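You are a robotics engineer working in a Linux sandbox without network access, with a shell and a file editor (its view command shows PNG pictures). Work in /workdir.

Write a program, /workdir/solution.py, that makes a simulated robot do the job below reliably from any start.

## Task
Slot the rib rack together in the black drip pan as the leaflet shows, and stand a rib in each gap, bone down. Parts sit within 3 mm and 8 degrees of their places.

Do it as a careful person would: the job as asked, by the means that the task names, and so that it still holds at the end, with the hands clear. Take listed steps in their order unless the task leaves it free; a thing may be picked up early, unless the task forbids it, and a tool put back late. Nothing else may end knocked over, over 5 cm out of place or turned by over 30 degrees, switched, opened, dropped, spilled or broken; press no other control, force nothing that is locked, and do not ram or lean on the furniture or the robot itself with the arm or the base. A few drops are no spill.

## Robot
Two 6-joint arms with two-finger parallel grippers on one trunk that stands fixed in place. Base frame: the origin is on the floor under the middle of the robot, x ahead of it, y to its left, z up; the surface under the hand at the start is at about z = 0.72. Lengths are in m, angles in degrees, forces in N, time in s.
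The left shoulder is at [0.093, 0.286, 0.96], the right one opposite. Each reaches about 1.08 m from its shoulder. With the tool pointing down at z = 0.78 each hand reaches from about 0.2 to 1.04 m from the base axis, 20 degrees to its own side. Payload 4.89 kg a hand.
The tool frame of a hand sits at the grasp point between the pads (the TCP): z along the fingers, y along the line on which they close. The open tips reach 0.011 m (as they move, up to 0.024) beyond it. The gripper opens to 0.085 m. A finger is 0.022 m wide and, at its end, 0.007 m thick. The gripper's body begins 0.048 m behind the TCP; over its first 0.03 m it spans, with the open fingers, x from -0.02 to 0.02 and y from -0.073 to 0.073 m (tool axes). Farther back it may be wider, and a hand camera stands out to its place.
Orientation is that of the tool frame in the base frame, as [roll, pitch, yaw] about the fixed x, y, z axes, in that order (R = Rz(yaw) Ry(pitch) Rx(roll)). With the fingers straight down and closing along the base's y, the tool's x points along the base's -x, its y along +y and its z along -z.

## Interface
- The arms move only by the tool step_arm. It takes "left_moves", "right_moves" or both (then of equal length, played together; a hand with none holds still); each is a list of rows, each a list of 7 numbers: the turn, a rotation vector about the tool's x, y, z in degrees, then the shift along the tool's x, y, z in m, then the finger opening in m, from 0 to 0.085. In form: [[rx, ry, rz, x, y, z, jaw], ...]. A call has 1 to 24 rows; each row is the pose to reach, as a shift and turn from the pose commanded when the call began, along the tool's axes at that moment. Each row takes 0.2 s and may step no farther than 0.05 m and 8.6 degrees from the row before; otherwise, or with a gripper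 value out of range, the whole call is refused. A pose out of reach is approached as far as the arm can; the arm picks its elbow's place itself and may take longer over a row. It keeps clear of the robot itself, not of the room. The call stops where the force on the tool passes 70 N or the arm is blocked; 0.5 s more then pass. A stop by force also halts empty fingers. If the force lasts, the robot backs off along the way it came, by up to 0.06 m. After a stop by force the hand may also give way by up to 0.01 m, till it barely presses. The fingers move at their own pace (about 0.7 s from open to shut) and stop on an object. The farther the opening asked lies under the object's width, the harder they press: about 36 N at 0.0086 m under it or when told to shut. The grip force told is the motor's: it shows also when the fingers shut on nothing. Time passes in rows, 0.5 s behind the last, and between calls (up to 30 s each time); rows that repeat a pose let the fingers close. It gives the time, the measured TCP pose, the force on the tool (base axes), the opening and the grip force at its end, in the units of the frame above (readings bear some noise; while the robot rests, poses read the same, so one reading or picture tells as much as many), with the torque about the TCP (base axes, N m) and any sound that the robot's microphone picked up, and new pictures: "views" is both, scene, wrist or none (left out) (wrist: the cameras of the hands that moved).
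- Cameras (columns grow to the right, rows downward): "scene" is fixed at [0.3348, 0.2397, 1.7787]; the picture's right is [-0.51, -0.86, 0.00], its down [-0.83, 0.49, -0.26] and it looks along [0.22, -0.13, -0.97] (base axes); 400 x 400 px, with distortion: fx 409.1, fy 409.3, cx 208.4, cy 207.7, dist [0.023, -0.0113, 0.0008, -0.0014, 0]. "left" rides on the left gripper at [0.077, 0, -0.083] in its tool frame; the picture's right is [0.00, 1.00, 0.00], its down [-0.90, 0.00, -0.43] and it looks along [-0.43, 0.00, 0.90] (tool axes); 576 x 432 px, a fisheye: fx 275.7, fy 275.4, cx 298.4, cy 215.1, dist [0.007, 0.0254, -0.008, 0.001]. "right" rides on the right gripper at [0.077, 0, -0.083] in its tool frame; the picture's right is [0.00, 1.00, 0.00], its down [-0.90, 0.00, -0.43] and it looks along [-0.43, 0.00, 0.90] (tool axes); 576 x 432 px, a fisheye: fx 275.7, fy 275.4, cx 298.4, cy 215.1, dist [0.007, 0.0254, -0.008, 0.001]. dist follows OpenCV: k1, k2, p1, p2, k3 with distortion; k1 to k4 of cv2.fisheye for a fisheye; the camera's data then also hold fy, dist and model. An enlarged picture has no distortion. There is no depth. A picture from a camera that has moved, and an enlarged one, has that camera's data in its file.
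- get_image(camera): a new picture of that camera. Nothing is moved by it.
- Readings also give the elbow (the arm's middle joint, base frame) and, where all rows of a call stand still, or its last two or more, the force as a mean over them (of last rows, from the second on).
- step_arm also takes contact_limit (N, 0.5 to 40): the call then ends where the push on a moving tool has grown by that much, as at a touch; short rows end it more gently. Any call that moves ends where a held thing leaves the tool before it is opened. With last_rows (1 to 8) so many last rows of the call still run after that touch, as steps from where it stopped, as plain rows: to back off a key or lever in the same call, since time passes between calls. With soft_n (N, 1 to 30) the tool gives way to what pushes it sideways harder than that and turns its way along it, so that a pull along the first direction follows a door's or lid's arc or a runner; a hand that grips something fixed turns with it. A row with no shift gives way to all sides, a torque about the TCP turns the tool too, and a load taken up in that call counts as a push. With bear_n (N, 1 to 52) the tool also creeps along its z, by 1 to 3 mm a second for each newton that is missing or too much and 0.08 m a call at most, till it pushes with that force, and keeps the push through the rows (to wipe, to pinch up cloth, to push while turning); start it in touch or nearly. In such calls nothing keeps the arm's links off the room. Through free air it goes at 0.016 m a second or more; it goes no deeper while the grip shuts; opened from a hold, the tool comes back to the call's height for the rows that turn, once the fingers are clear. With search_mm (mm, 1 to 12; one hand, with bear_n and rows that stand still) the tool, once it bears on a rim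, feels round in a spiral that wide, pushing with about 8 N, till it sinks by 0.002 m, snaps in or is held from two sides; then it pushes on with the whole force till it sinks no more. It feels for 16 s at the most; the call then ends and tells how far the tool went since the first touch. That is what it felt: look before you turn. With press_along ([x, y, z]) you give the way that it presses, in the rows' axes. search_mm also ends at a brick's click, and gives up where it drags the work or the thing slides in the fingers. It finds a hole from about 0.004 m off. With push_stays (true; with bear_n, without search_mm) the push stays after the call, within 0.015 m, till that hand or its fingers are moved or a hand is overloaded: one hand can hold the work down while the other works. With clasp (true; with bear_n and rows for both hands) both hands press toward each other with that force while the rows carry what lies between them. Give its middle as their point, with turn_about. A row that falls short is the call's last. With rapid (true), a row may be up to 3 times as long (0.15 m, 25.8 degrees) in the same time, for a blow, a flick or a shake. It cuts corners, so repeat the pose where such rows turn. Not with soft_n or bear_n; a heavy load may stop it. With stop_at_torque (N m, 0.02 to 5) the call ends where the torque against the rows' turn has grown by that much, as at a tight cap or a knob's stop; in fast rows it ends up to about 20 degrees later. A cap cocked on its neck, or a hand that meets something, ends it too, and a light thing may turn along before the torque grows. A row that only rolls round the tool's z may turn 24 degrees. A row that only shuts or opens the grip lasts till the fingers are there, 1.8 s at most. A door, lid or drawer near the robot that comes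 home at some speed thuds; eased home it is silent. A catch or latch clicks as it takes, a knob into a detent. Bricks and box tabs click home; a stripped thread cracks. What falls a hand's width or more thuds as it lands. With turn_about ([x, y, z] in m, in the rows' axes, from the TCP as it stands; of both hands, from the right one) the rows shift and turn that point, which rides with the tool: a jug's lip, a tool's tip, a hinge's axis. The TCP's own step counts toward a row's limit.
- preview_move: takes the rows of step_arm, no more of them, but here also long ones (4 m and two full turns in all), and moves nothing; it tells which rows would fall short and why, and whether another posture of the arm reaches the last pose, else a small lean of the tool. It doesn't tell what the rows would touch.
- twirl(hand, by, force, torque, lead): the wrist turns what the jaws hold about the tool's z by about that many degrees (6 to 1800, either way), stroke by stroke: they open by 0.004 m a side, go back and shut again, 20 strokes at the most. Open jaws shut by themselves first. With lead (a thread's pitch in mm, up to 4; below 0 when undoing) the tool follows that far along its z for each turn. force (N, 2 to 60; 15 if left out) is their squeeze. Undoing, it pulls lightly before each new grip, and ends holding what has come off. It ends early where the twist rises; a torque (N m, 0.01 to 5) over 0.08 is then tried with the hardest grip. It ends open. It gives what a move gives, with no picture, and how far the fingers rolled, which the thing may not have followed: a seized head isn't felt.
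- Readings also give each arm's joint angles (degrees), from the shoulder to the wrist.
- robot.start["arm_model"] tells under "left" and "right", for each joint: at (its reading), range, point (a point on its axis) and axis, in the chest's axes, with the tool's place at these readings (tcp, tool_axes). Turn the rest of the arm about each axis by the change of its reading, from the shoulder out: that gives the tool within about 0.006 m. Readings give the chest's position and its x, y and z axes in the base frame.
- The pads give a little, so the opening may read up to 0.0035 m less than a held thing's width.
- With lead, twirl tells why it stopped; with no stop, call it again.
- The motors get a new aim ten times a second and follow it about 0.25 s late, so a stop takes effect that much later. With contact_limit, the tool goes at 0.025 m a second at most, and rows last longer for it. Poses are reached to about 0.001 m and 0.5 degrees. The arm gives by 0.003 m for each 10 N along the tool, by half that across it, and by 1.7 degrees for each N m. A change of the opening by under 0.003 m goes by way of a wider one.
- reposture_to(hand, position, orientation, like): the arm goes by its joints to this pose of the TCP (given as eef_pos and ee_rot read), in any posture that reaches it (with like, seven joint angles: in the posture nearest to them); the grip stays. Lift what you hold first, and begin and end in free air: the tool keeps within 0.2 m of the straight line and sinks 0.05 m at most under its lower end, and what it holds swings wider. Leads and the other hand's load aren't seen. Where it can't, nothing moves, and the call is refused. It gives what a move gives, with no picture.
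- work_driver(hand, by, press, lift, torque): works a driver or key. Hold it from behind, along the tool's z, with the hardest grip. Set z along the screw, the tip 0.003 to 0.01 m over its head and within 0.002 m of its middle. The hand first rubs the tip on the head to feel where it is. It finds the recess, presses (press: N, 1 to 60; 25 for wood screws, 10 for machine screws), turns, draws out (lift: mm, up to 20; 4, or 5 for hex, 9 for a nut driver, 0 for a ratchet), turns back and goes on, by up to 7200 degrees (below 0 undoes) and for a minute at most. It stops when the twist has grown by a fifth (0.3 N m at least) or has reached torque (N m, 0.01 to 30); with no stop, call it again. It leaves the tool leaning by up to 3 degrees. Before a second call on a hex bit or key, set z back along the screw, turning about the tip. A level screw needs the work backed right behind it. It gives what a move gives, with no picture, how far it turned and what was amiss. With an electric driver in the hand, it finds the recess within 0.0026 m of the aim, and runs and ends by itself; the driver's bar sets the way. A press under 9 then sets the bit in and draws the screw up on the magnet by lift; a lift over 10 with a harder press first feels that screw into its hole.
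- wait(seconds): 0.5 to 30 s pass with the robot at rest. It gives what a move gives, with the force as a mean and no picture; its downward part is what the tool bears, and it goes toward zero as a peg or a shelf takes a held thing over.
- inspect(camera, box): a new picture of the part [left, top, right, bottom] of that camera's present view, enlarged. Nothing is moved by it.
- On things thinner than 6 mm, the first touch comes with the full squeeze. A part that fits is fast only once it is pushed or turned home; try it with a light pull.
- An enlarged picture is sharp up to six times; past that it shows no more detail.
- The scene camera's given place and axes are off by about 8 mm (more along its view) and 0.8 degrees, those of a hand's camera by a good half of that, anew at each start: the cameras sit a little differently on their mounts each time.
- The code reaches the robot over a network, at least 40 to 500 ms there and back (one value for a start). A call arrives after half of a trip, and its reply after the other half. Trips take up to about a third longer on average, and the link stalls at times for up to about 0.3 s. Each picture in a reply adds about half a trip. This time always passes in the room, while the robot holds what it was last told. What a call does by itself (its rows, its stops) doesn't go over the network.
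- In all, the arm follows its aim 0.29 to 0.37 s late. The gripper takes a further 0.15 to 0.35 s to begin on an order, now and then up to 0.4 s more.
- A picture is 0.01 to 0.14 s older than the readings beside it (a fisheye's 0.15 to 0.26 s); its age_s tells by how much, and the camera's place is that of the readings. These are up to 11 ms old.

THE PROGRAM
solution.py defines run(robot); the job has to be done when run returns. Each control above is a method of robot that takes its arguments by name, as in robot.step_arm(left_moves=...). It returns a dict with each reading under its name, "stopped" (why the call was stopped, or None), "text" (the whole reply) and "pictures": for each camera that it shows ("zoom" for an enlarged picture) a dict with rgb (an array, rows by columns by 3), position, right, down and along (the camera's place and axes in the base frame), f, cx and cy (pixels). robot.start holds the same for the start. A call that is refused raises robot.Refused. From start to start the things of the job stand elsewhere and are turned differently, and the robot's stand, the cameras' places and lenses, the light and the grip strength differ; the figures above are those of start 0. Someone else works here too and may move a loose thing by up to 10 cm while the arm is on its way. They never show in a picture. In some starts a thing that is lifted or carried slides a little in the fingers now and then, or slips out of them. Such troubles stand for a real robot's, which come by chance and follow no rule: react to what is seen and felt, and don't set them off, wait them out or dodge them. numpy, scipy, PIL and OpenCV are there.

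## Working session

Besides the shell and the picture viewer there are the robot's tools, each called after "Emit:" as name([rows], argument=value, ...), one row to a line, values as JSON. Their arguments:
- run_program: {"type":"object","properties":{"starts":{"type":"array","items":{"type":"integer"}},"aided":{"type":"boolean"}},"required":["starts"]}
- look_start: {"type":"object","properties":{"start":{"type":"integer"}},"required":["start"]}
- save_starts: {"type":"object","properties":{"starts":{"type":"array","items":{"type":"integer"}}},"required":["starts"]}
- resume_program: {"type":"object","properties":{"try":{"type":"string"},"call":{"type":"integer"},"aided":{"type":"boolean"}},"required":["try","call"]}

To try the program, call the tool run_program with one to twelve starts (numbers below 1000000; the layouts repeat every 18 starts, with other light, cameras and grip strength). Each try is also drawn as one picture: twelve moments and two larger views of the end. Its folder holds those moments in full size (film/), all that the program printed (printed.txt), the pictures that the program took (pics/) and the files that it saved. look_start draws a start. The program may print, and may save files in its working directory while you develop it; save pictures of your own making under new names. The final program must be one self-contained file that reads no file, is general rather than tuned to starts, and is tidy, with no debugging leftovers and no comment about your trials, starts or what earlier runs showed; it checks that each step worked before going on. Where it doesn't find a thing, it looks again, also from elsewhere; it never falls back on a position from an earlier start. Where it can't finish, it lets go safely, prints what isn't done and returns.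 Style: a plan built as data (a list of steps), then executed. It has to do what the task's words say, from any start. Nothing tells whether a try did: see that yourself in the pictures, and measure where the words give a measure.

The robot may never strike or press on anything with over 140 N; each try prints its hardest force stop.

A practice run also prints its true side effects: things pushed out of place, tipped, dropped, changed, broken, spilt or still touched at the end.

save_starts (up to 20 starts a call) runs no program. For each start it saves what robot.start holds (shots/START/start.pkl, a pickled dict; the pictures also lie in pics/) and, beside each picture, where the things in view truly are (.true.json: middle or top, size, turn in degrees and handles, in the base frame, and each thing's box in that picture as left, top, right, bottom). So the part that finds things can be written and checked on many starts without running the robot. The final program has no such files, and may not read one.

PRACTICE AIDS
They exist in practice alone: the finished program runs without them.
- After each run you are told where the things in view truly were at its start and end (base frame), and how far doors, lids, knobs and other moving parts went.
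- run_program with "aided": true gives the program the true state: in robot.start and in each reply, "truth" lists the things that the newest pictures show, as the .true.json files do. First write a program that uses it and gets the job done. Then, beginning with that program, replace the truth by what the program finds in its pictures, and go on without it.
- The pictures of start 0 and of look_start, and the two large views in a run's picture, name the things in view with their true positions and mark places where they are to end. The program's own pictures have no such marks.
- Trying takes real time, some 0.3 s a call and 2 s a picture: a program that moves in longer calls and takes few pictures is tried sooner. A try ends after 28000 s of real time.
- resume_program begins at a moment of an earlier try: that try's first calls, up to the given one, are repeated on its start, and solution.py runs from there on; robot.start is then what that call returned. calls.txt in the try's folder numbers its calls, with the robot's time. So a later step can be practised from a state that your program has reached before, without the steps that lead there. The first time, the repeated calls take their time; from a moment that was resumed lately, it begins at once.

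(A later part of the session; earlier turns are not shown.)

```bash
cd /workdir && cat src/45_fallen.py src/50_moves.py src/55_looking.py
```

```text
# ---------------------------------------------------------------- plates that have fallen

def plate_corners(kind):
    half, _, top = np.array(SIZE[kind]) / 2
    cut = CHAMFER[kind]
    one_end = np.array([(half, 0, -top), (half, 0, top - cut - 1e-4), (half - cut, 0, top)])
    return np.vstack([one_end, one_end[::-1] * [-1, 1, 1]])


@cache
def plate_lines(kind, spacing):
    """Points and directions on a plate's long sides, its ends and its slots, and last on its bare face."""
    ring, (length, _, height) = plate_corners(kind), SIZE[kind]
    slots, mouth = (SLOTS, height / 2) if kind == "rail" else (RAILS, -height / 2)
    walls = [lattice(np.r_[slots - 0.002, slots + 0.002], [0], [mouth - np.sign(mouth) * depth]) for depth in (0.004, 0.012)]
    face = lattice(length * np.linspace(-0.36, 0.36, 8), [0], mouth * np.linspace(-0.7, 0.1, 4))
    sides = [along_lines(ring[[k]], ring[[(k + 1) % 6]], spacing * length / 0.09) for k in (2, 5)]
    ends = [along_lines(ring[k:k + 2], ring[k + 1:k + 3], spacing * height / 0.06) for k in (0, 3)]
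    return [*sides, *ends, along_lines(*walls, spacing), (face, np.resize(np.eye(3)[[0, 2, 0]], face.shape))]


def placed(lines, poses):
    """A model's points and directions in the room, for each of its poses."""
    turned = poses[:, :3, :3].transpose(0, 2, 1)
    return lines[0] @ turned + poses[:, None, :3, 3], lines[1] @ turned


def edge_share(points, directions, views, covers=()):
    """For each row of points, how much of it lies on edges in the pictures."""
    total, count = 0.4, 1.0
    for view in views:
        strength, weight = view.edges(points, directions)
        weight = weight * ~hidden(view, points.reshape(-1, 3), covers).reshape(weight.shape)
        total, count = total + (strength * weight).mean(axis=-1), count + weight.mean(axis=-1)
    return total / count


def outline_scores(kind, poses, views, covers=(), spacing=0.009):
    """For each pose of a plate, how well all parts of its outline lie on edges while none crosses its face."""
    *parts, face = (edge_share(*placed(lines, poses), views, covers) for lines in plate_lines(kind, spacing))
    return np.prod(parts, axis=0) ** (1 / len(parts)) - 0.5 * face


def straight_edges(view, centre, half):
    """The long straight edges of a picture, each as two points on a level plane."""
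    cell = 0.0008
    xs, ys = (c + np.arange(-half, half, cell) for c in centre[:2])
    grid = np.stack([*np.meshgrid(xs, ys), np.full((len(ys), len(xs)), TABLE + 0.05)], axis=-1)
    ends = [np.zeros((0, 2, 2))]
    for channel in np.moveaxis(view.sample(view.shade, grid), 2, 0)[::2]:
        found = cv2.createLineSegmentDetector(scale=0.6).detect(np.uint8(np.clip(105 * channel - 337, 0, 255)))[0]
        ends += [] if found is None else [found.reshape(-1, 2, 2)]
    ends = grid[0, 0] + cell * np.pad(np.vstack(ends), [(0, 0), (0, 0), (0, 1)])
    long = np.linalg.norm(ends[:, 1] - ends[:, 0], axis=1) > 0.035
    return ends[long & (view.sample(view.open_area, ends.mean(axis=1)) > 0.5)]


def level_lines(views, centre, half):
    """The nearly level lines in the room on which edges of several pictures agree, the clearest first."""
    edges = [straight_edges(view, centre, half) for view in views]
    found, sources = [np.zeros((0, 2, 3))], []
    for i, j in combinations(range(len(views)), 2):
        eye, rays, theirs = views[i].eye, edges[i] - views[i].eye, edges[j] - views[j].eye
        normals = unit(np.cross(theirs[:, 0], theirs[:, 1]))
        with np.errstate(all="ignore"):
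            depths = (normals @ (views[j].eye - eye))[:, None, None] / np.einsum("nk,mek->nme", normals, rays)
            lines = eye + rays * depths[..., None]
            likely = ((np.abs(lines[..., 2] - TABLE - 0.055) < 0.06).all(axis=-1)
                      & (np.abs(unit(lines[..., 1, :] - lines[..., 0, :])[..., 2]) < 0.35)
                      & (np.linalg.norm(lines.mean(axis=2) - edges[j].mean(axis=1)[:, None], axis=-1) < 0.09))
        found.append(lines[likely])
        sources += [{(j, n), (i, m)} for n, m in np.argwhere(likely)]
    lines = np.vstack(found)
    spans = lines[:, 1:] - lines[:, :1]
    scores = edge_share(lines[:, :1] + np.linspace(0, 1, 10)[:, None] * spans, unit(spans), views)
    scores -= 0.3 * np.abs(unit(spans)[:, 0, 2])
    kept, used = np.zeros((0, 2, 3)), set()
    for k in np.argsort(-scores)[:(scores > 0.4).sum()]:
        if not used & sources[k]:
            used |= sources[k]
            aside = np.linalg.norm(np.cross(lines[k] - kept[:, :1], unit(kept[:, 1:] - kept[:, :1])), axis=-1)
            if not ((aside.max(axis=1) < 0.003) & (np.linalg.norm((lines[k] - kept).mean(axis=1), axis=1) < 0.03)).any():
                kept = np.vstack([kept, lines[None, k]])
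    return kept[:200]


def refine_fallen(plate, views, covers, freedom):
    """Fits a plate to its whole outline. Returns its pose and how well that outline shows."""
    body = np.vstack([plate_corners(plate.kind) + (0, side, 0) for side in (-0.0012, 0.0012)])

    def response(view, rows, scale):
        return np.linalg.norm(step_across(pixel_values(view.shade, rows)), axis=-1) / 0.3

    pose = fit_outline(plate, views, lambda view, pose: silhouette(view, pose, body, 0.003), response, freedom,
                       (0.004, 0.0025, 0.0015), covers)[0]
    return pose, outline_scores(plate.kind, pose[None], views, covers, 0.004)[0]


def refit_plate(plate, views, covers, freedom=LEVEL):
    """Fits a plate by what shows best of it: the upper edge if it stands, else its outline."""
    return refine_plate(plate, views) if tilt(plate.pose) < 15 else refine_fallen(plate, views, covers, freedom)


def lay_flat(plate, views, covers):
    """The plate, made flat across if it is nearly so: pictures tell little of so narrow a thing's lean."""
    if abs(tilt(plate.pose) - 90) > 8:
        return plate
    flat = plate.at(plate.pose @ turn("x", np.degrees(np.arctan(plate.pose[2, 2] / plate.pose[2, 1]))))
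    return plate.at(refine_fallen(flat, views, covers, np.multiply(FREE, (1, 1, 1, 0, 1, 1)))[0])


def plates_along(kind, line, views):
    """The likeliest poses of a plate that has a long side on this line, with rough scores."""
    length, _, height = SIZE[kind]
    way, play = unit(line[1] - line[0]), max(length - np.linalg.norm(line[1] - line[0]), 0) / 2 + 0.006
    axis = (shift(*line.mean(axis=0)) @ turn("z", np.degrees(np.arctan2(way[1], way[0])))
            @ turn("y", -np.degrees(np.arcsin(way[2]))))
    slides = np.array([shift(along) for along in np.arange(-play, play, 0.002)])
    guesses = []
    for side in (1, -1):
        poses = np.array([axis @ turn("x", roll) @ shift(z=-side * height / 2) for roll in range(-112, 113, 4)])
        poses = poses[(poses[:, 2, 3] - np.abs(poses[:, 2, 2]) * height / 2 > TABLE - 0.004) & (poses[:, 2, 2] < 0.96)]
        if len(poses):
            far_side = edge_share(*placed(plate_lines(kind, 0.012)[side > 0], poses), views)
            for pose in poses[np.argsort(-far_side)[:3]]:
                scores = outline_scores(kind, pose @ slides, views, spacing=0.014)
                guesses.append((scores.max(), pose @ slides[scores.argmax()]))
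    if line[:, 2].min() > TABLE + height:
        rounds = (((1, 0.003, 5), (2, 0.006, 5), (5, 0.02, 3)), ((0, play, len(slides)),),
                  ((1, 0.001, 3), (2, 0.003, 5), (4, 0.03, 3), (5, 0.01, 3)))
        pose, score = search_pose(axis @ shift(z=-height / 2),
                                  lambda poses: edge_scores(kind, poses, views, spacing=0.005), rounds)
        guesses.append((score - 0.28, pose))
    return guesses


def same_place(a, b):
    along, across, over = np.abs(carry(inverse(a), b[:3, 3]))
    return along < 0.015 and across < 0.005 and over < 0.008 and a[:3, 2] @ b[:3, 2] > 0.95


def overlaps(plate, others):
    """Whether a good part of a plate lies where other plates are."""
    return sum((box_distance(body_points(plate), other) < 0.003).mean() for other in others) > 0.6


def find_fallen(kind, views, centre, covers):
    """The plate that shows most clearly near a centre apart from the known things, whichever way it lies, or None."""
    plates = [thing for thing in covers if thing.kind in CHAMFER]
    guesses = [guess for line in level_lines(views, centre, 0.18)
               if all(box_distance(line, plate).max() > 0.003 for plate in plates)
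               for guess in plates_along(kind, line, views)]
    best, least, tried = None, 0.45, []
    for _, guess in sorted(guesses, key=lambda guess: -guess[0]):
        if len(tried) < 20 and not any(same_place(guess, other) for other in tried):
            tried.append(guess)
            pose, score = refit_plate(Thing(kind, guess), views, covers, FREE)
            # An upper edge alone is more easily mistaken than a whole outline.
            score -= 0.28 * (tilt(guess) < 15)
            if score > least and not overlaps(Thing(kind, pose), plates):
                best, least = Thing(kind, pose), score
    return best and lay_flat(best, views, covers)
# ---------------------------------------------------------------- getting about

CARRY_FOOT = TABLE + 0.115
SHRUB_CORNER = np.array([-0.23, 0.452])


def clearance(tools, opening, things, sink=0.0):
    """The least distance of a hand from the things and the table, in any of these poses."""
    points = np.vstack([carry(tool, hand_points(opening, sink)) for tool in tools])
    least = points[:, 2].min() - TABLE
    for thing in things:
        low = points[:, 2] < thing.place[2] + half_height(thing) + least
        least = box_distance(points[low], thing).min(initial=least)
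    return least


class Mover:
    """Moves the hands about the table, clear of the shrub, the leaflet and each other."""

    def __init__(self, robot):
        self.hands = {side: Hand(robot, side) for side in ("right", "left")}
        self.shrub = self.leaflet = None

    def other(self, hand):
        return self.hands["left" if hand.side == "right" else "right"]

    def room(self, hand, tool):
        """Free space between an arm and the shrub at the table's left end."""
        if self.shrub is None:
            return 1.0
        elbow, joint, side, _ = hand.limb(tool)
        share = np.linspace(0, 1, 15)[:, None]
        points = np.vstack([elbow + share * (joint - elbow) - 0.007 * side, joint + 0.02 * side, tool[:3, 3]])
        radius = np.r_[0.062 - 0.016 * share[:, 0] ** 2, 0.043, 0.075]
        short = self.shrub - points[:, :2]
        return (np.linalg.norm(np.maximum(short, 0), axis=1) + np.minimum(short.max(axis=1), 0) - radius).min()

    def allows(self, hand, tool):
        return hand.reaches(tool) and self.room(hand, tool) > 0

    def within_reach(self, hand, tool):
        """The nearest pose with the same orientation that the arm can take with room to spare."""
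        home = unit((hand.base - tool[:3, 3]) * [1, 1, 0])
        tall = [self.leaflet] if self.leaflet else []
        for distance, way in product(np.arange(0, 0.4, 0.02), (home, [0, -1, 0], [-1, 0, 0])):
            pose = moved(tool, distance * np.array(way))
            if (hand.limb(pose)[3] < hand.STRETCH - 0.01 and self.room(hand, pose) > 0.02
                    and clearance([pose], 0.085, tall) > 0.03):
                return pose
        return PARKED[hand.side]

    def route(self, hand, goal):
        """Poses that lead to the goal by the shortest of a few ways that keep off the shrub, leaflet and other hand."""
        start, escape = hand.aim, []
        if self.room(hand, start) < -0.004:
            start = self.within_reach(hand, start)
            escape = [start]

        def margins(pose):
            sheet = clearance([pose], hand.jaw, [self.leaflet]) if self.leaflet else 1.0
            own_side = hand.outward * (pose[1, 3] - self.other(hand).aim[1, 3])
            return np.array([self.room(hand, pose), sheet, hand.STRETCH + 0.03 - hand.limb(pose)[3], own_side])

        wanted = np.minimum(np.minimum(margins(start), margins(goal)), 0.025) - 0.002
        asides = [shift(0, -0.1), shift(-0.08, -0.16), shift(-0.12, 0)]
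        ways = [[]] + [[aside @ end] for aside in asides for end in (goal, start)]
        ways += [[one @ start, other @ goal] for one, other in product(asides, asides)]

        def shortfall(vias):
            path = [start, *vias, goal]
            poses = [between(a, b, share) for a, b in zip(path, path[1:]) for share in np.linspace(0.08, 1, 12)]
            return max(max((wanted - margins(pose)).max() for pose in poses), 0)

        best = next((vias for vias in ways if shortfall(vias) == 0), None)
        return [*escape, *(min(ways, key=shortfall) if best is None else best), goal]

    def go(self, hand, goal, settle=0):
        """Goes to a pose in the free air over the table; after a stop, once more from a little higher."""
        for _ in range(2):
            if not hand.move(*self.route(hand, goal), settle=settle):
                return
            if hand.load and not hand.holds(hand.load):
                return
            hand.move(raised(hand.aim, 0.03))
        raise Trouble(f"the {hand.side} hand's way is blocked")

    def travel(self, hand, goal, settle=2):
        self.park(self.other(hand))
        self.go(hand, goal, settle)

    def park(self, hand):
        if not hand.parked:
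            self.go(hand, PARKED[hand.side])

    def nearer_hand(self, point):
        tool = shift(point[0], point[1], TABLE + 0.2) @ downward()
        return min(self.hands.values(),
                   key=lambda hand: apart(self.within_reach(hand, tool), tool)[0] + 0.03 * hand.parked)

    def view_from(self, hand, point, distance, yaw=0, pitch=0, roll=0):
        """A picture of a point, taken from that distance or from as near as the arm can."""
        tool = downward(yaw, pitch, roll)
        tool[:3, 3] = point - tool[:3, :3] @ (distance * unit(np.array([-0.25, 0, 0.97])) + CAMERA)
        tool[2, 3] = max(tool[2, 3], TABLE + (0.25 if hand.load else 0.16))
        if not hand.load:
            hand.jaw = 0.085
        self.travel(hand, self.within_reach(hand, tool))
        return hand.look()
# ---------------------------------------------------------------- looking round

# Each hand's first views: the spot (ahead, outward), its distance, and the hand's yaw, pitch and roll.
SURVEY = ((-0.02, 0.02, 0.33, 0, 0, 0), (0.03, 0.09, 0.25, -80, 0, 0), (0.08, 0.04, 0.38, -35, 30, 0),
          (-0.08, -0.06, 0.25, 0, 0, 24), (0.0, -0.08, 0.38, 70, 0, 0), (-0.04, 0.1, 0.28, 10, 10, -22))
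# The leans from which a spot is studied, three at a time.
GLANCES = ((0, 0, 0), (0, 28, 14), (0, 8, -22), (50, 10, 0), (-50, 10, 0), (0, 30, -12), (20, 0, 20), (0, 18, 0),
           (-30, 0, -14))
# Spots around the pan from which the whole table is seen.
SPOTS = ((0.0, -0.28), (0.16, -0.25), (0.12, 0.0), (-0.12, -0.05), (0.0, 0.22))


class Watcher(Mover):
    """Knows where the things are: the plates in the stand (`stock`), fitted (`rack`) or elsewhere (`strays`)."""

    def __init__(self, robot):
        super().__init__(robot)
        self.first_views = [hand.view(robot.start, side) for side, hand in self.hands.items()]
        self.pan = self.stand = None
        self.pan_dragged = False
        self.stock, self.strays, self.ribs, self.rack = [], [], [], []

    def seat(self, step):
        height = SEAT_FOOT[step.part] + (SIZE[step.part][2] - SIZE["pan"][2]) / 2
        return self.pan.pose @ shift(step.across, step.along, height) @ turn("z", 90 * (step.part == "rail"))

    def things(self, but=None):
        fitted = [Thing(step.part, self.seat(step)) for step in self.rack]
        known = [*pan_pieces(self.pan), self.stand, self.leaflet, *self.stock, *self.strays, *self.ribs, *fitted]
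        return [thing for thing in known if thing and thing is not but]

    def covers(self, but=None):
        """The things that may hide another's outline."""
        loads = [Thing(hand.load.kind, hand.measured @ inverse(hand.held)) for hand in self.hands.values() if hand.load]
        return [thing for thing in self.things(but) + loads if thing.kind in ("rail", "divider", "rib")]

    def in_the_way(self, thing):
        """Whether a loose part lies where the rack belongs."""
        return box_distance(body_points(thing), Thing("rack", self.pan.pose)).min() < 0

    def study(self, point, round_number=0, distance=0.26, hand=None):
        """Three views of a spot; each round takes them from other sides."""
        hand = hand or self.nearer_hand(point)
        first = 3 * (round_number % 3)
        return [self.view_from(hand, np.array(point), distance, *lean) for lean in GLANCES[first:first + 3]]

    def survey(self, _step):
        self.pan, score = find_pan(self.first_views)
        for y in (-0.1, -0.3, 0.05):
            if score < 0.35:
                self.pan, score = find_pan(self.study((0.68, y, TABLE), 0, 0.4, self.hands["right"]))
        if score < 0.35:
            raise Trouble("the pan is not to be seen")
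        self.shrub = self.pan.place[:2] + SHRUB_CORNER
        views = []
        for nearer in (0.0, 0.04):
            for side, middle in (("right", -0.14), ("left", 0.02)):
                hand = self.hands[side]
                for ahead, out, distance, yaw, pitch, roll in SURVEY:
                    spot = self.pan.place + (ahead - nearer, middle + out * hand.outward, 0)
                    views.append(self.view_from(hand, spot, distance + nearer, yaw * hand.outward, pitch, roll))
            marks = calibrate(views)
            if len(marks) > 400:
                break
        else:
            raise Trouble("the cameras do not agree with each other")
        self.leaflet = find_leaflet(marks, self.pan)
        self.locate_pan(views)
        self.ribs = find_ribs(views, self.pan.place + (0.03, -0.08, 0), (0.3, 0.45))
        self.stand = find_stand(views[-6:], self.pan.place + (0, 0.25, 0))[0]
        self.locate_plates(0)

    def locate_pan(self, views, hand=None):
        for round_number in range(4):
            if round_number or not views:
                views = self.study(self.pan.place, round_number, 0.33, hand)
            pan, score = find_pan(views)
            pan.pose, share, count = fit_pan(pan, views, self.covers())
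            if score > 0.3 and share > 0.68 - 0.03 * round_number and count > 100:
                self.pan, self.pan_dragged = pan, False
                return
        raise Trouble("the pan is not to be seen")

    def check_pan(self, view):
        """Follows the pan if it has crept, and finds it anew if it has been moved."""
        pose, share, count = refine_pan(self.pan, [view], [self.stand, *self.covers()])
        if share > 0.68 and count > 50 and apart(self.pan.pose, pose)[0] < 0.002:
            self.pan.pose = between(self.pan.pose, pose, 0.4 * share ** 2)
        else:
            self.locate_pan([], view.hand)

    def locate_plates(self, round_number):
        hand = self.nearer_hand(self.stand.place)
        yaw, pitch, roll = GLANCES[round_number % len(GLANCES)]
        views = [self.view_from(hand, carry(self.stand.pose, spot), 0.25, yaw, pitch + more, roll)
                 for spot, more in (((-0.02, -0.04, 0.02), 0), ((0.03, 0.04, 0.03), 20), ((-0.04, 0.05, 0.03), 0))]
        # A plate that lies on the stand hides its edge, so its last known place counts for something.
        pose, share, _ = refine_stand(self.stand, views, self.strays)
        fits = [(Thing("stand", pose), share + 0.1), find_stand(views, self.stand.place)]
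        finds = [(find_plates(views, stand), stand, share) for stand, share in fits if share > 0.3]
        self.stock, self.stand, _ = max(finds, key=lambda find: 0.15 * len(find[0]) + find[2],
                                        default=([], self.stand, 0))
        self.strays = [plate for plate in self.strays if not overlaps(plate, self.stock)]

    def missing(self, kind):
        """How many plates of a kind are not accounted for."""
        wanted = [step for step in PLAN if step.part == kind and step not in self.rack]
        return len(wanted) - sum(plate.kind == kind for plate in self.stock + self.strays)

    def locate_strays(self, kind, point):
        """Finds the missing plates that lie around a point."""
        point = np.array([point[0], point[1], TABLE + 0.03])
        views = self.study(point, 0, 0.28) + self.study(point, 1, 0.28)
        while self.missing(kind) > 0:
            plate = find_fallen(kind, views, point, self.covers())
            if plate is None:
                return
            self.strays.append(plate)

    def gather(self, kind, near):
        """Looks for the plates of a kind till all are accounted for: in the stand, near a point, then everywhere."""
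        spots = [near, self.stand.place, self.pan.place, *(self.pan.place + (*spot, 0) for spot in SPOTS)]
        for round_number, spot in enumerate(spots):
            if round_number < 3:
                self.locate_plates(round_number)
            if self.missing(kind) > 0:
                if round_number == 0:
                    with suppress(Trouble):
                        self.locate_pan([])
                self.locate_strays(kind, spot)
            if self.missing(kind) <= 0:
                return

    def locate_ribs(self, point, round_number=0):
        """Finds anew the ribs that lie around a point."""
        views = self.study((point[0], point[1], TABLE + 0.04), round_number)
        kept = [rib for rib in self.ribs if np.abs(rib.place - point)[:2].max() > 0.13]
        plates = [thing for thing in self.covers() if thing.kind != "rib"]
        found = find_ribs(views, point, (0.2, 0.2), plates)
        self.ribs = found + [rib for rib in kept if all(box_distance(rib.place, new) > 0.008 for new in found)]

    def confirm(self, thing, views):
        """Fits a thing where it is thought to be. Returns how far off that was, or None if it is not there."""
        if thing.kind == "rib":
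            pose, share, count = refine_rib(thing, views, self.covers(thing))
            seen = share > 0.62 and count > 30
        else:
            pose, share = refit_plate(thing, views, self.covers(thing))
            seen = share > (0.45 if tilt(thing.pose) < 15 else 0.38)
        if not seen:
            return None
        off, thing.pose = apart(thing.pose, pose)[0], pose
        return off
```

```bash
cd /workdir && cat src/57_grips.py src/60_handling.py
```

```text
# ---------------------------------------------------------------- choosing a grip or a push

# The ways in which a part may be gripped, the plainest first: lean along and across it, place along it, depth, opening.
GRIPS = {
    "rail": ((0, 12, -12, 24), (0,), (0, 0.015, -0.015, 0.03, -0.03), (0.018, 0.014), (0.018,)),
    "divider": ((0, 15, 30, 38, 45), (0,), (0, -0.012, -0.024), (0.028, 0.022), (0.02,)),
    "rib": ((0, 15, -15, 28, -28), (0,), (0, 0.02, -0.02), (0.016, 0.013), (0.06, 0.052, 0.046)),
    "far rib": ((0, 15, -15, 28, -28), (0, 10, -10, 18, -18, 25, -25), (0, 0.02, -0.02), (0.032, 0.026),
                (0.07, 0.06, 0.052)),
    "stray rail": ((0, 15), (0,), (0, 0.022, -0.022, 0.036, -0.036, 0.05, -0.05), (0.018, 0.013), (0.018, 0.012)),
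    "stray divider": ((0, 15, 30), (0,), (0, 0.022, -0.022, 0.034, -0.034), (0.028, 0.02, 0.015), (0.02, 0.014)),
    "stray rib": ((0, 15, -15, 28, -28), (0,), (0, 0.022, -0.022), (0.016, 0.013), (0.066, 0.056, 0.048)),
    "lying rail": ((0,), (0,), (0.028, -0.028, 0.04, -0.04, 0.014, -0.014, 0), (0,), (0.048, 0.043)),
    "lying divider": ((0,), (0,), (0.028, -0.028, 0.016, -0.016), (0,), (0.075, 0.071)),
    "lying rib": ((0, 15, 28), (0,), (0.028, -0.028, 0.04, -0.04), (0.026, 0.02), (0.076, 0.066, 0.06)),
}
# Where over the pan a part may pass from hand to hand: shift ahead, shift to the left, yaw.
STATIONS = [(x, y, yaw) for yaw in (0, 35, -35) for x, y in ((0, 0), (-0.07, -0.05), (-0.07, -0.16))]


@dataclass
class Grip:
    """`local` is the tool in the thing's frame, and `up` the way in that frame from which it comes.

    `goal` is where the grip brings the thing, `reverse` says that it arrives end for end, and `then`
    is the grip with which the other hand takes it over there.
    """

    hand: Hand
    local: np.ndarray
    up: np.ndarray
    opening: float
    goal: np.ndarray
    reverse: bool
    cost: float
    then: "Grip" = None

    def tool(self, thing, short=0.0):
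        return thing.pose @ moved(self.local, short * self.up)


def grip_pose(size, pitch, roll, offset, depth):
    """The tool in a thing's frame, with its lowest finger corner `depth` under the thing's top."""
    lean = downward(0, pitch, roll)
    tips = carry(lean, lattice((-0.011, 0.011), (-size[1] / 2, size[1] / 2), [tip_reach(size[1])]))
    return shift(offset - 0.012 * lean[0, 2], -0.012 * lean[1, 2], size[2] / 2 - depth - tips[:, 2].min()) @ lean


def lift_to_carry(thing):
    """How far a thing has to rise to pass over everything on the table."""
    return max(CARRY_FOOT - thing.place[2] + half_height(thing), 0.05)


def cheapest(plans):
    return min(filter(None, plans), key=lambda plan: plan.cost, default=None)


def squared(found, planned):
    """The planned hold of a thing, moved and leaned in the pads' plane to where the tool was found."""
    error = untwist(inverse(planned) @ found)
    return planned @ twist(error * [1, 0, 1, 0, 1, 0])


@dataclass
class Push:
    hand: Hand
    thing: Thing
    tool: np.ndarray
    stroke: np.ndarray
    cost: float = 0.0


class Planner(Watcher):
    """Chooses how to get hold of a part."""

    def choose_grip(self, thing, goal, others, ways, side=0, hands=None):
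        """The plainest grip with which one arm can take the thing and bring it to the goal, or None.

        `side` turns the grip about the thing's length, for a thing that does not stand the right way up.
        """
        ways, face = GRIPS[ways], turn("x", side)
        size = thing.size[[0, 2, 1]] if side % 180 else thing.size
        options = sorted(((pitch / 25) ** 2 + 0.1 * (pitch < 0) + abs(roll) / 7 + abs(abs(offset) - ways[2][0]) / 0.015
                          + (ways[3][0] - depth) / 0.006 + (ways[4][0] - opening) / 0.012,
                          pitch, roll, offset, depth, opening) for pitch, roll, offset, depth, opening in product(*ways))
        rises, best = (lift_to_carry(thing), lift_to_carry(thing.at(goal))), None
        for (cost, *shape, opening), half_turn in product(options, (0, 180)):
            if best and cost >= best.cost:
                break
            local = face @ turn("z", half_turn) @ grip_pose(size, *shape)
            take, gap = thing.pose @ local, None
            for hand, reverse in product(hands or self.hands.values(), (False, True)):
                put = goal @ turn("z", 180 * reverse) @ local
                poses = [take, put, raised(take, rises[0]), raised(put, rises[1])]
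                yaws = np.abs([heading(take), heading(put)])
                if (yaws.max() > (150 if side else 125) or max(take[2, 2], put[2, 2]) > -0.5
                        or not all(self.allows(hand, pose) for pose in poses)):
                    continue
                if gap is None:
                    way_in = sweep(take, 0.03 * (thing.pose @ face)[:3, 2])
                    gap = clearance(way_in, opening, others, 0.007 * (size[2] < 0.01))
                least = min(gap, clearance([put], round(size[1] + 0.004, 4), others) + 0.003)
                room = min(self.room(hand, pose) for pose in poses)
                total = (cost + max(0.02 - room, 0) / 0.015 + max(0.004 - least, 0) / 0.001 + yaws.sum() / 400
                         + 0.3 * hand.parked)
                if least > 0 and (best is None or total < best.cost):
                    best = Grip(hand, local, face[:3, 2], opening, goal, reverse, total)
        return best

    def choose_turn(self, thing, goal, others, side):
        """The grips with which a thing on its side is stood up: it passes from hand to hand, leaning halfway."""
        best = None
        for number, (x, y, yaw) in enumerate(STATIONS):
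            for giver in self.hands.values():
                if best and best.cost < 4 + 0.3 * number:
                    return best
                station = shift(*(self.pan.place[:2] + (x, y)), CARRY_FOOT + 0.04) @ turn("z", yaw)
                station = station @ turn("x", 45 * giver.outward)
                grip = self.choose_grip(thing, station, others, "lying " + thing.kind, side, [giver])
                if grip:
                    tool = station @ turn("z", 180 * grip.reverse) @ grip.local
                    body = Thing("gripper", tool @ shift(z=FINGER_TIP - SIZE["gripper"][2] / 2))
                    grip.then = self.choose_grip(thing.at(station), goal, [body, *others], "stray " + thing.kind,
                                                 0, [self.other(giver)])
                if grip and grip.then:
                    grip.cost += grip.then.cost + 0.3 * number
                    best = cheapest([best, grip])
        return best

    def plan_grip(self, thing, goal, others=None):
        """The best way to bring a part to its goal however it lies, or None."""
        others = self.things(but=thing) if others is None else others
        if tilt(thing.pose) < 5 and thing not in self.strays:
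            return self.choose_grip(thing, goal, others, thing.kind)
        direct = tilt(thing.pose) < 58 and self.choose_grip(thing, goal, others, "stray " + thing.kind)
        return direct or cheapest(self.choose_turn(thing, goal, others, side) for side in (90, -90)
                                  if tilt(thing.pose @ turn("x", side)) < 50)

    def choose_push(self, thing, others, way, spots):
        """The plainest pose from which a shut hand can push the thing this way at one of the spots, or None."""
        ahead, bearing = unit(way), np.degrees(np.arctan2(way[1], way[0]))
        for pitch, gap, spot, yaw in product((0, -28, 28, -38, 38, -48, 48), (0.02, 0.03), spots,
                                             (90, -90, 0, 180, 65, -65, 115, -115, 45, -45, 135, -135)):
            tip = spot - gap * ahead + (0.011 * abs(np.sin(np.radians(pitch))) - 0.002) * UP
            tool = shift(*tip) @ downward(bearing + yaw, pitch) @ shift(z=-FINGER_TIP)
            stroke = way + (gap - 0.01) * ahead
            poses = [raised(pose, rise) for pose in (tool, moved(tool, stroke)) for rise in (0, 0.08)]
            hands = [hand for hand in self.hands.values() if all(self.allows(hand, pose) for pose in poses)]
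            if (hands and abs(heading(tool)) < 150
                    and clearance(sweep(raised(tool, 0.005), 0.045 * UP), 0, [thing, *others]) > 0.003
                    and clearance(sweep(raised(tool, 0.005), stroke), 0, others) > 0.003):
                return Push(max(hands, key=lambda hand: self.room(hand, tool)), thing, tool, stroke)
        return None

    def slides_freely(self, thing, others, way):
        """Whether a thing can slide this way without running into another or toward the table's edges."""
        path = np.array([body_points(thing.at(pose)) for pose in sweep(thing.pose, way)])
        gaps = [box_distance(path, other).min(axis=1) for other in others if box_distance(thing.place, other) < 0.3]
        before, after = (np.abs(place - self.pan.place) - (0.14, 0.3, 1) for place in (thing.place, thing.place + way))
        return (all(gap.min() > min(gap[0], 0.004) - 0.003 for gap in gaps)
                and (after <= np.maximum(before, 0) + 0.005).all())

    def plan_push(self, thing, goal):
        """The push after which a part is easiest to grip; failing that, one that makes it lie differently."""
        others, half, best = self.things(but=thing), thing.size / 2, None
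        axes = [0] + [axis for axis in (1, 2) if abs(thing.pose[2, axis]) < 0.5 and half[axis] > 0.01]
        for distance, axis, sign in product((0.025, 0.04, 0.06, 0.1, 0.15, 0.18), axes, (1, -1)):
            way = distance * unit(sign * thing.pose[:3, axis] * [1, 1, 0])
            if best and best.cost < distance / 0.06 or not self.slides_freely(thing, others, way):
                continue
            asides = [(0, 0, -share * half[2]) for share in (0, 0.4, 0.7)] if axis == 0 else lattice((0, 0.02, -0.02), [0], [0])
            push = self.choose_push(thing, others, way, carry(thing.pose, asides - sign * half * np.eye(3)[axis]))
            if push:
                after = thing.at(moved(thing.pose, way))
                on_stand = [(np.abs(carry(inverse(self.stand.pose), place)[:2]) < self.stand.size[:2] / 2 - 0.015).all()
                            for place in (thing.place, after.place)]
                grip = on_stand[0] == on_stand[1] and self.plan_grip(after, goal, others)
                push.cost = grip.cost + distance / 0.06 if grip else 30 + abs(distance - 0.06)
                best = cheapest([best, push])
        return best
# ---------------------------------------------------------------- taking and setting down

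class Dropped(Exception):
    """A part has left the fingers on the way, over this place."""

    def __init__(self, place):
        super().__init__()
        self.place = place


class Handler(Planner):
    """Takes, carries and sets down the parts. A hand's `held` is its tool in the frame of its `load`."""

    def knows(self, thing):
        return thing in self.stock + self.strays + self.ribs

    def forget(self, thing):
        for group in (self.stock, self.strays, self.ribs):
            if thing in group:
                group.remove(thing)

    def take(self, thing, grip):
        """Looks at the thing from ever nearer, grips it and lifts it. Returns the hand that has it then, or None."""
        hand, views = grip.hand, []
        over = grip.tool(thing, 0.04)
        over = raised(over, max(lift_to_carry(thing) - 0.06, CARRY_FOOT - TABLE - clearance([over], 0.05, []), 0.01))
        hand.jaw = max(grip.opening, 0.05)
        for pose in [self.within_reach(hand, shift(y=-0.09) @ over)] * (thing.kind != "rib") + [over]:
            self.travel(hand, pose)
            views.append(hand.look())
        off = self.confirm(thing, views)
        if off is not None and off < 0.012:
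            hand.jaw = grip.opening
            hand.move(grip.tool(thing, 0.04), settle=2)
            off = self.confirm(thing, views + [hand.look()])
            if off is not None and off < 0.004 and self.close_on(thing, grip):
                self.lift(thing, grip)
                return self.hand_over(hand, grip) if grip.then else hand
            hand.move(grip.tool(thing, 0.04), step=0.012)
            hand.move(raised(hand.aim, max(over[2, 3] - hand.aim[2, 3], 0)))
        if off is None:
            self.forget(thing)
        return None

    def close_on(self, thing, grip):
        """Brings the fingers round a thing and shuts them. Returns whether they hold it."""
        hand, flat = grip.hand, np.abs(grip.up) @ thing.size < 0.01
        hand.move(grip.tool(thing, 0.034))
        touched = hand.move(grip.tool(thing), step=0.005, contact_limit=6)
        if touched and not (flat and apart(hand.measured, grip.tool(thing))[0] < 0.003):
            return False
        hand.held = grip.local
        # A flat plate is pinched by its edges: the tips feel for what bears it, and grow longer as they shut.
        if flat and (touched or hand.move(grip.tool(thing, -0.009), step=0.002, contact_limit=3)):
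            hand.move(hand.aim @ shift(z=tip_reach(grip.opening) - tip_reach(hand.span(thing)) + 0.001))
        hand.set_jaw(max(hand.span(thing) - 0.012, 0))
        if not hand.holds(thing):
            hand.set_jaw(grip.opening)
            return False
        # The pads centre the thing and square it to themselves; along them it stays where it was.
        hand.held = turn("z", 180 * grip.reverse) @ squared(inverse(thing.pose) @ hand.measured, grip.local)
        return True

    def lift(self, thing, grip):
        hand, out = grip.hand, 0.02 * thing.pose[:3, :3] @ grip.up
        hand.load, rise = thing, lift_to_carry(thing)
        thing.pose = thing.pose @ turn("z", 180 * grip.reverse)
        self.forget(thing)
        hand.move(moved(hand.aim, out), step=0.01)
        self.carry(hand, raised(hand.aim, rise - out[2]))

    def hand_over(self, giver, grip):
        """Passes the held thing to the other hand, which grips it from its top. Returns that hand."""
        taker = grip.then.hand
        self.carry(giver, grip.goal @ giver.held, settle=2)
        for _ in range(3):
            thing = giver.load.at(giver.measured @ inverse(giver.held))
            taker.jaw = grip.then.opening
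            self.go(taker, grip.then.tool(thing, 0.09))
            held = self.close_on(thing, grip.then)
            if held:
                break
            taker.move(grip.then.tool(thing, 0.09), step=0.015)
            giver.play([giver.aim])
            self.check_hold(giver)
        else:
            raise Trouble("a part does not pass from hand to hand")
        taker.load, giver.load = thing.at(grip.then.goal), None
        giver.set_jaw(grip.opening)
        giver.move(giver.aim @ shift(z=-0.03), step=0.01)
        giver.move(giver.aim @ shift(z=-0.08))
        return taker

    def check_hold(self, hand):
        if not hand.holds(hand.load):
            hand.load = None
            raise Dropped(hand.measured[:3, 3])

    def carry(self, hand, goal, settle=0):
        self.check_hold(hand)
        self.travel(hand, goal, settle)
        self.check_hold(hand)

    def follow_slide(self, hand, view):
        """Notes how a rib has slid between the pads."""
        rib = Thing("rib", hand.measured @ inverse(hand.held))
        pose, share, count = refine_rib(rib, [view], (), (0.01, 0, 0.01, 0, 0.08, 0), (0.012, 0.006, 0.003, 0.0015))
        if share > 0.6 and count > 30:
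            hand.held = inverse(pose) @ hand.measured

    def lower(self, hand, step):
        """Brings the held part over its seat and lowers it till it touches. Returns the tool's pose for the seat."""
        part = hand.load
        self.carry(hand, raised(self.seat(step) @ hand.held, lift_to_carry(part.at(self.seat(step)))), settle=2)
        view = hand.look()
        if part.kind == "rib":
            self.follow_slide(hand, view)
        self.check_pan(view)
        goal = self.seat(step) @ hand.held
        self.carry(hand, raised(goal, lift_to_carry(part.at(self.seat(step)))))
        self.carry(hand, raised(goal, ENTRY[part.kind] + 0.018))
        if not hand.move(raised(goal, NARROWS[part.kind] + 0.004), step=0.004, contact_limit=5):
            over = hand.trimmed(raised(goal, NARROWS[part.kind] + 0.003))
            hand.move(over, hand.trimmed(raised(goal, -0.002)), step=0.003, contact_limit=5)
        return goal

    def work_in(self, hand, goal, width):
        """Presses a plate that has caught on a rim and feels for its slot. Returns how far it stays short."""
        def short():
            return hand.measured[2, 3] - goal[2, 3]

        for spiral in (0, width, width, width):
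            before = short()
            if before < 0.0025 or not hand.holds(hand.load):
                break
            hand.bear_down(spiral)
            self.pan_dragged = self.pan_dragged or spiral > 0
            if spiral and before - short() < 0.002:
                break
        return short()

    def let_go(self, hand):
        width, hand.load = hand.span(hand.load), None
        hand.set_jaw(width + (0.004 if width > 0.01 else 0.009))
        hand.move(raised(hand.aim, 0.036), step=0.012)

    def set_down(self, hand, place):
        """Lowers the held thing onto this place and lets go."""
        thing, goal = hand.load, place @ hand.held
        self.carry(hand, raised(goal, lift_to_carry(thing.at(place))))
        self.carry(hand, raised(goal, 0.03))
        hand.move(raised(goal, -0.012), step=0.004, contact_limit=5)
        self.let_go(hand)
        hand.move(raised(hand.aim, 0.05))
        thing.pose = place

    def feel_height(self, hand, step):
        """Presses lightly on a plate. Returns how far its top stands over where it belongs, or None."""
        seat, size = self.seat(step), SIZE[step.part]
        choices = [seat @ turn("z", half) @ grip_pose(size, pitch, 0, 0.014 * (step.part == "rail"), 0)
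                   for pitch in (0, 15, 30) for half in (0, 180)]
        tool = min(choices, key=lambda pose: (abs(heading(pose) - heading(hand.aim)) > 60) + (not hand.reaches(raised(pose, 0.085))))
        hand.jaw = 0.0
        hand.move(raised(hand.aim, 0.012), raised(tool, max(hand.aim[2, 3] - tool[2, 3], 0.03)), settle=2)
        touched = hand.move(raised(tool, -0.005), step=0.003, contact_limit=6)
        height = hand.measured[2, 3] - tool[2, 3]
        hand.move(raised(tool, 0.085))
        return height if touched else None

    def shove(self, push):
        """Pushes a thing along with the shut fingers, as far as it goes easily."""
        hand, tool = push.hand, push.tool
        hand.jaw = 0.0
        self.travel(hand, raised(tool, max(CARRY_FOOT + 0.02 - tool[2, 3], 0.08)))
        hand.move(raised(tool, 0.045))
        if hand.move(tool, step=0.005, contact_limit=5):
            hand.move(raised(hand.aim, 0.001))
        if hand.aim[2, 3] < tool[2, 3] + 0.005:
            hand.move(moved(hand.aim, push.stroke), step=0.005, contact_limit=6)
            hand.move(moved(hand.aim, -0.006 * unit(push.stroke)))
        hand.move(raised(hand.aim, 0.09))
        self.forget(push.thing)
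        return push.thing.place + push.stroke
```

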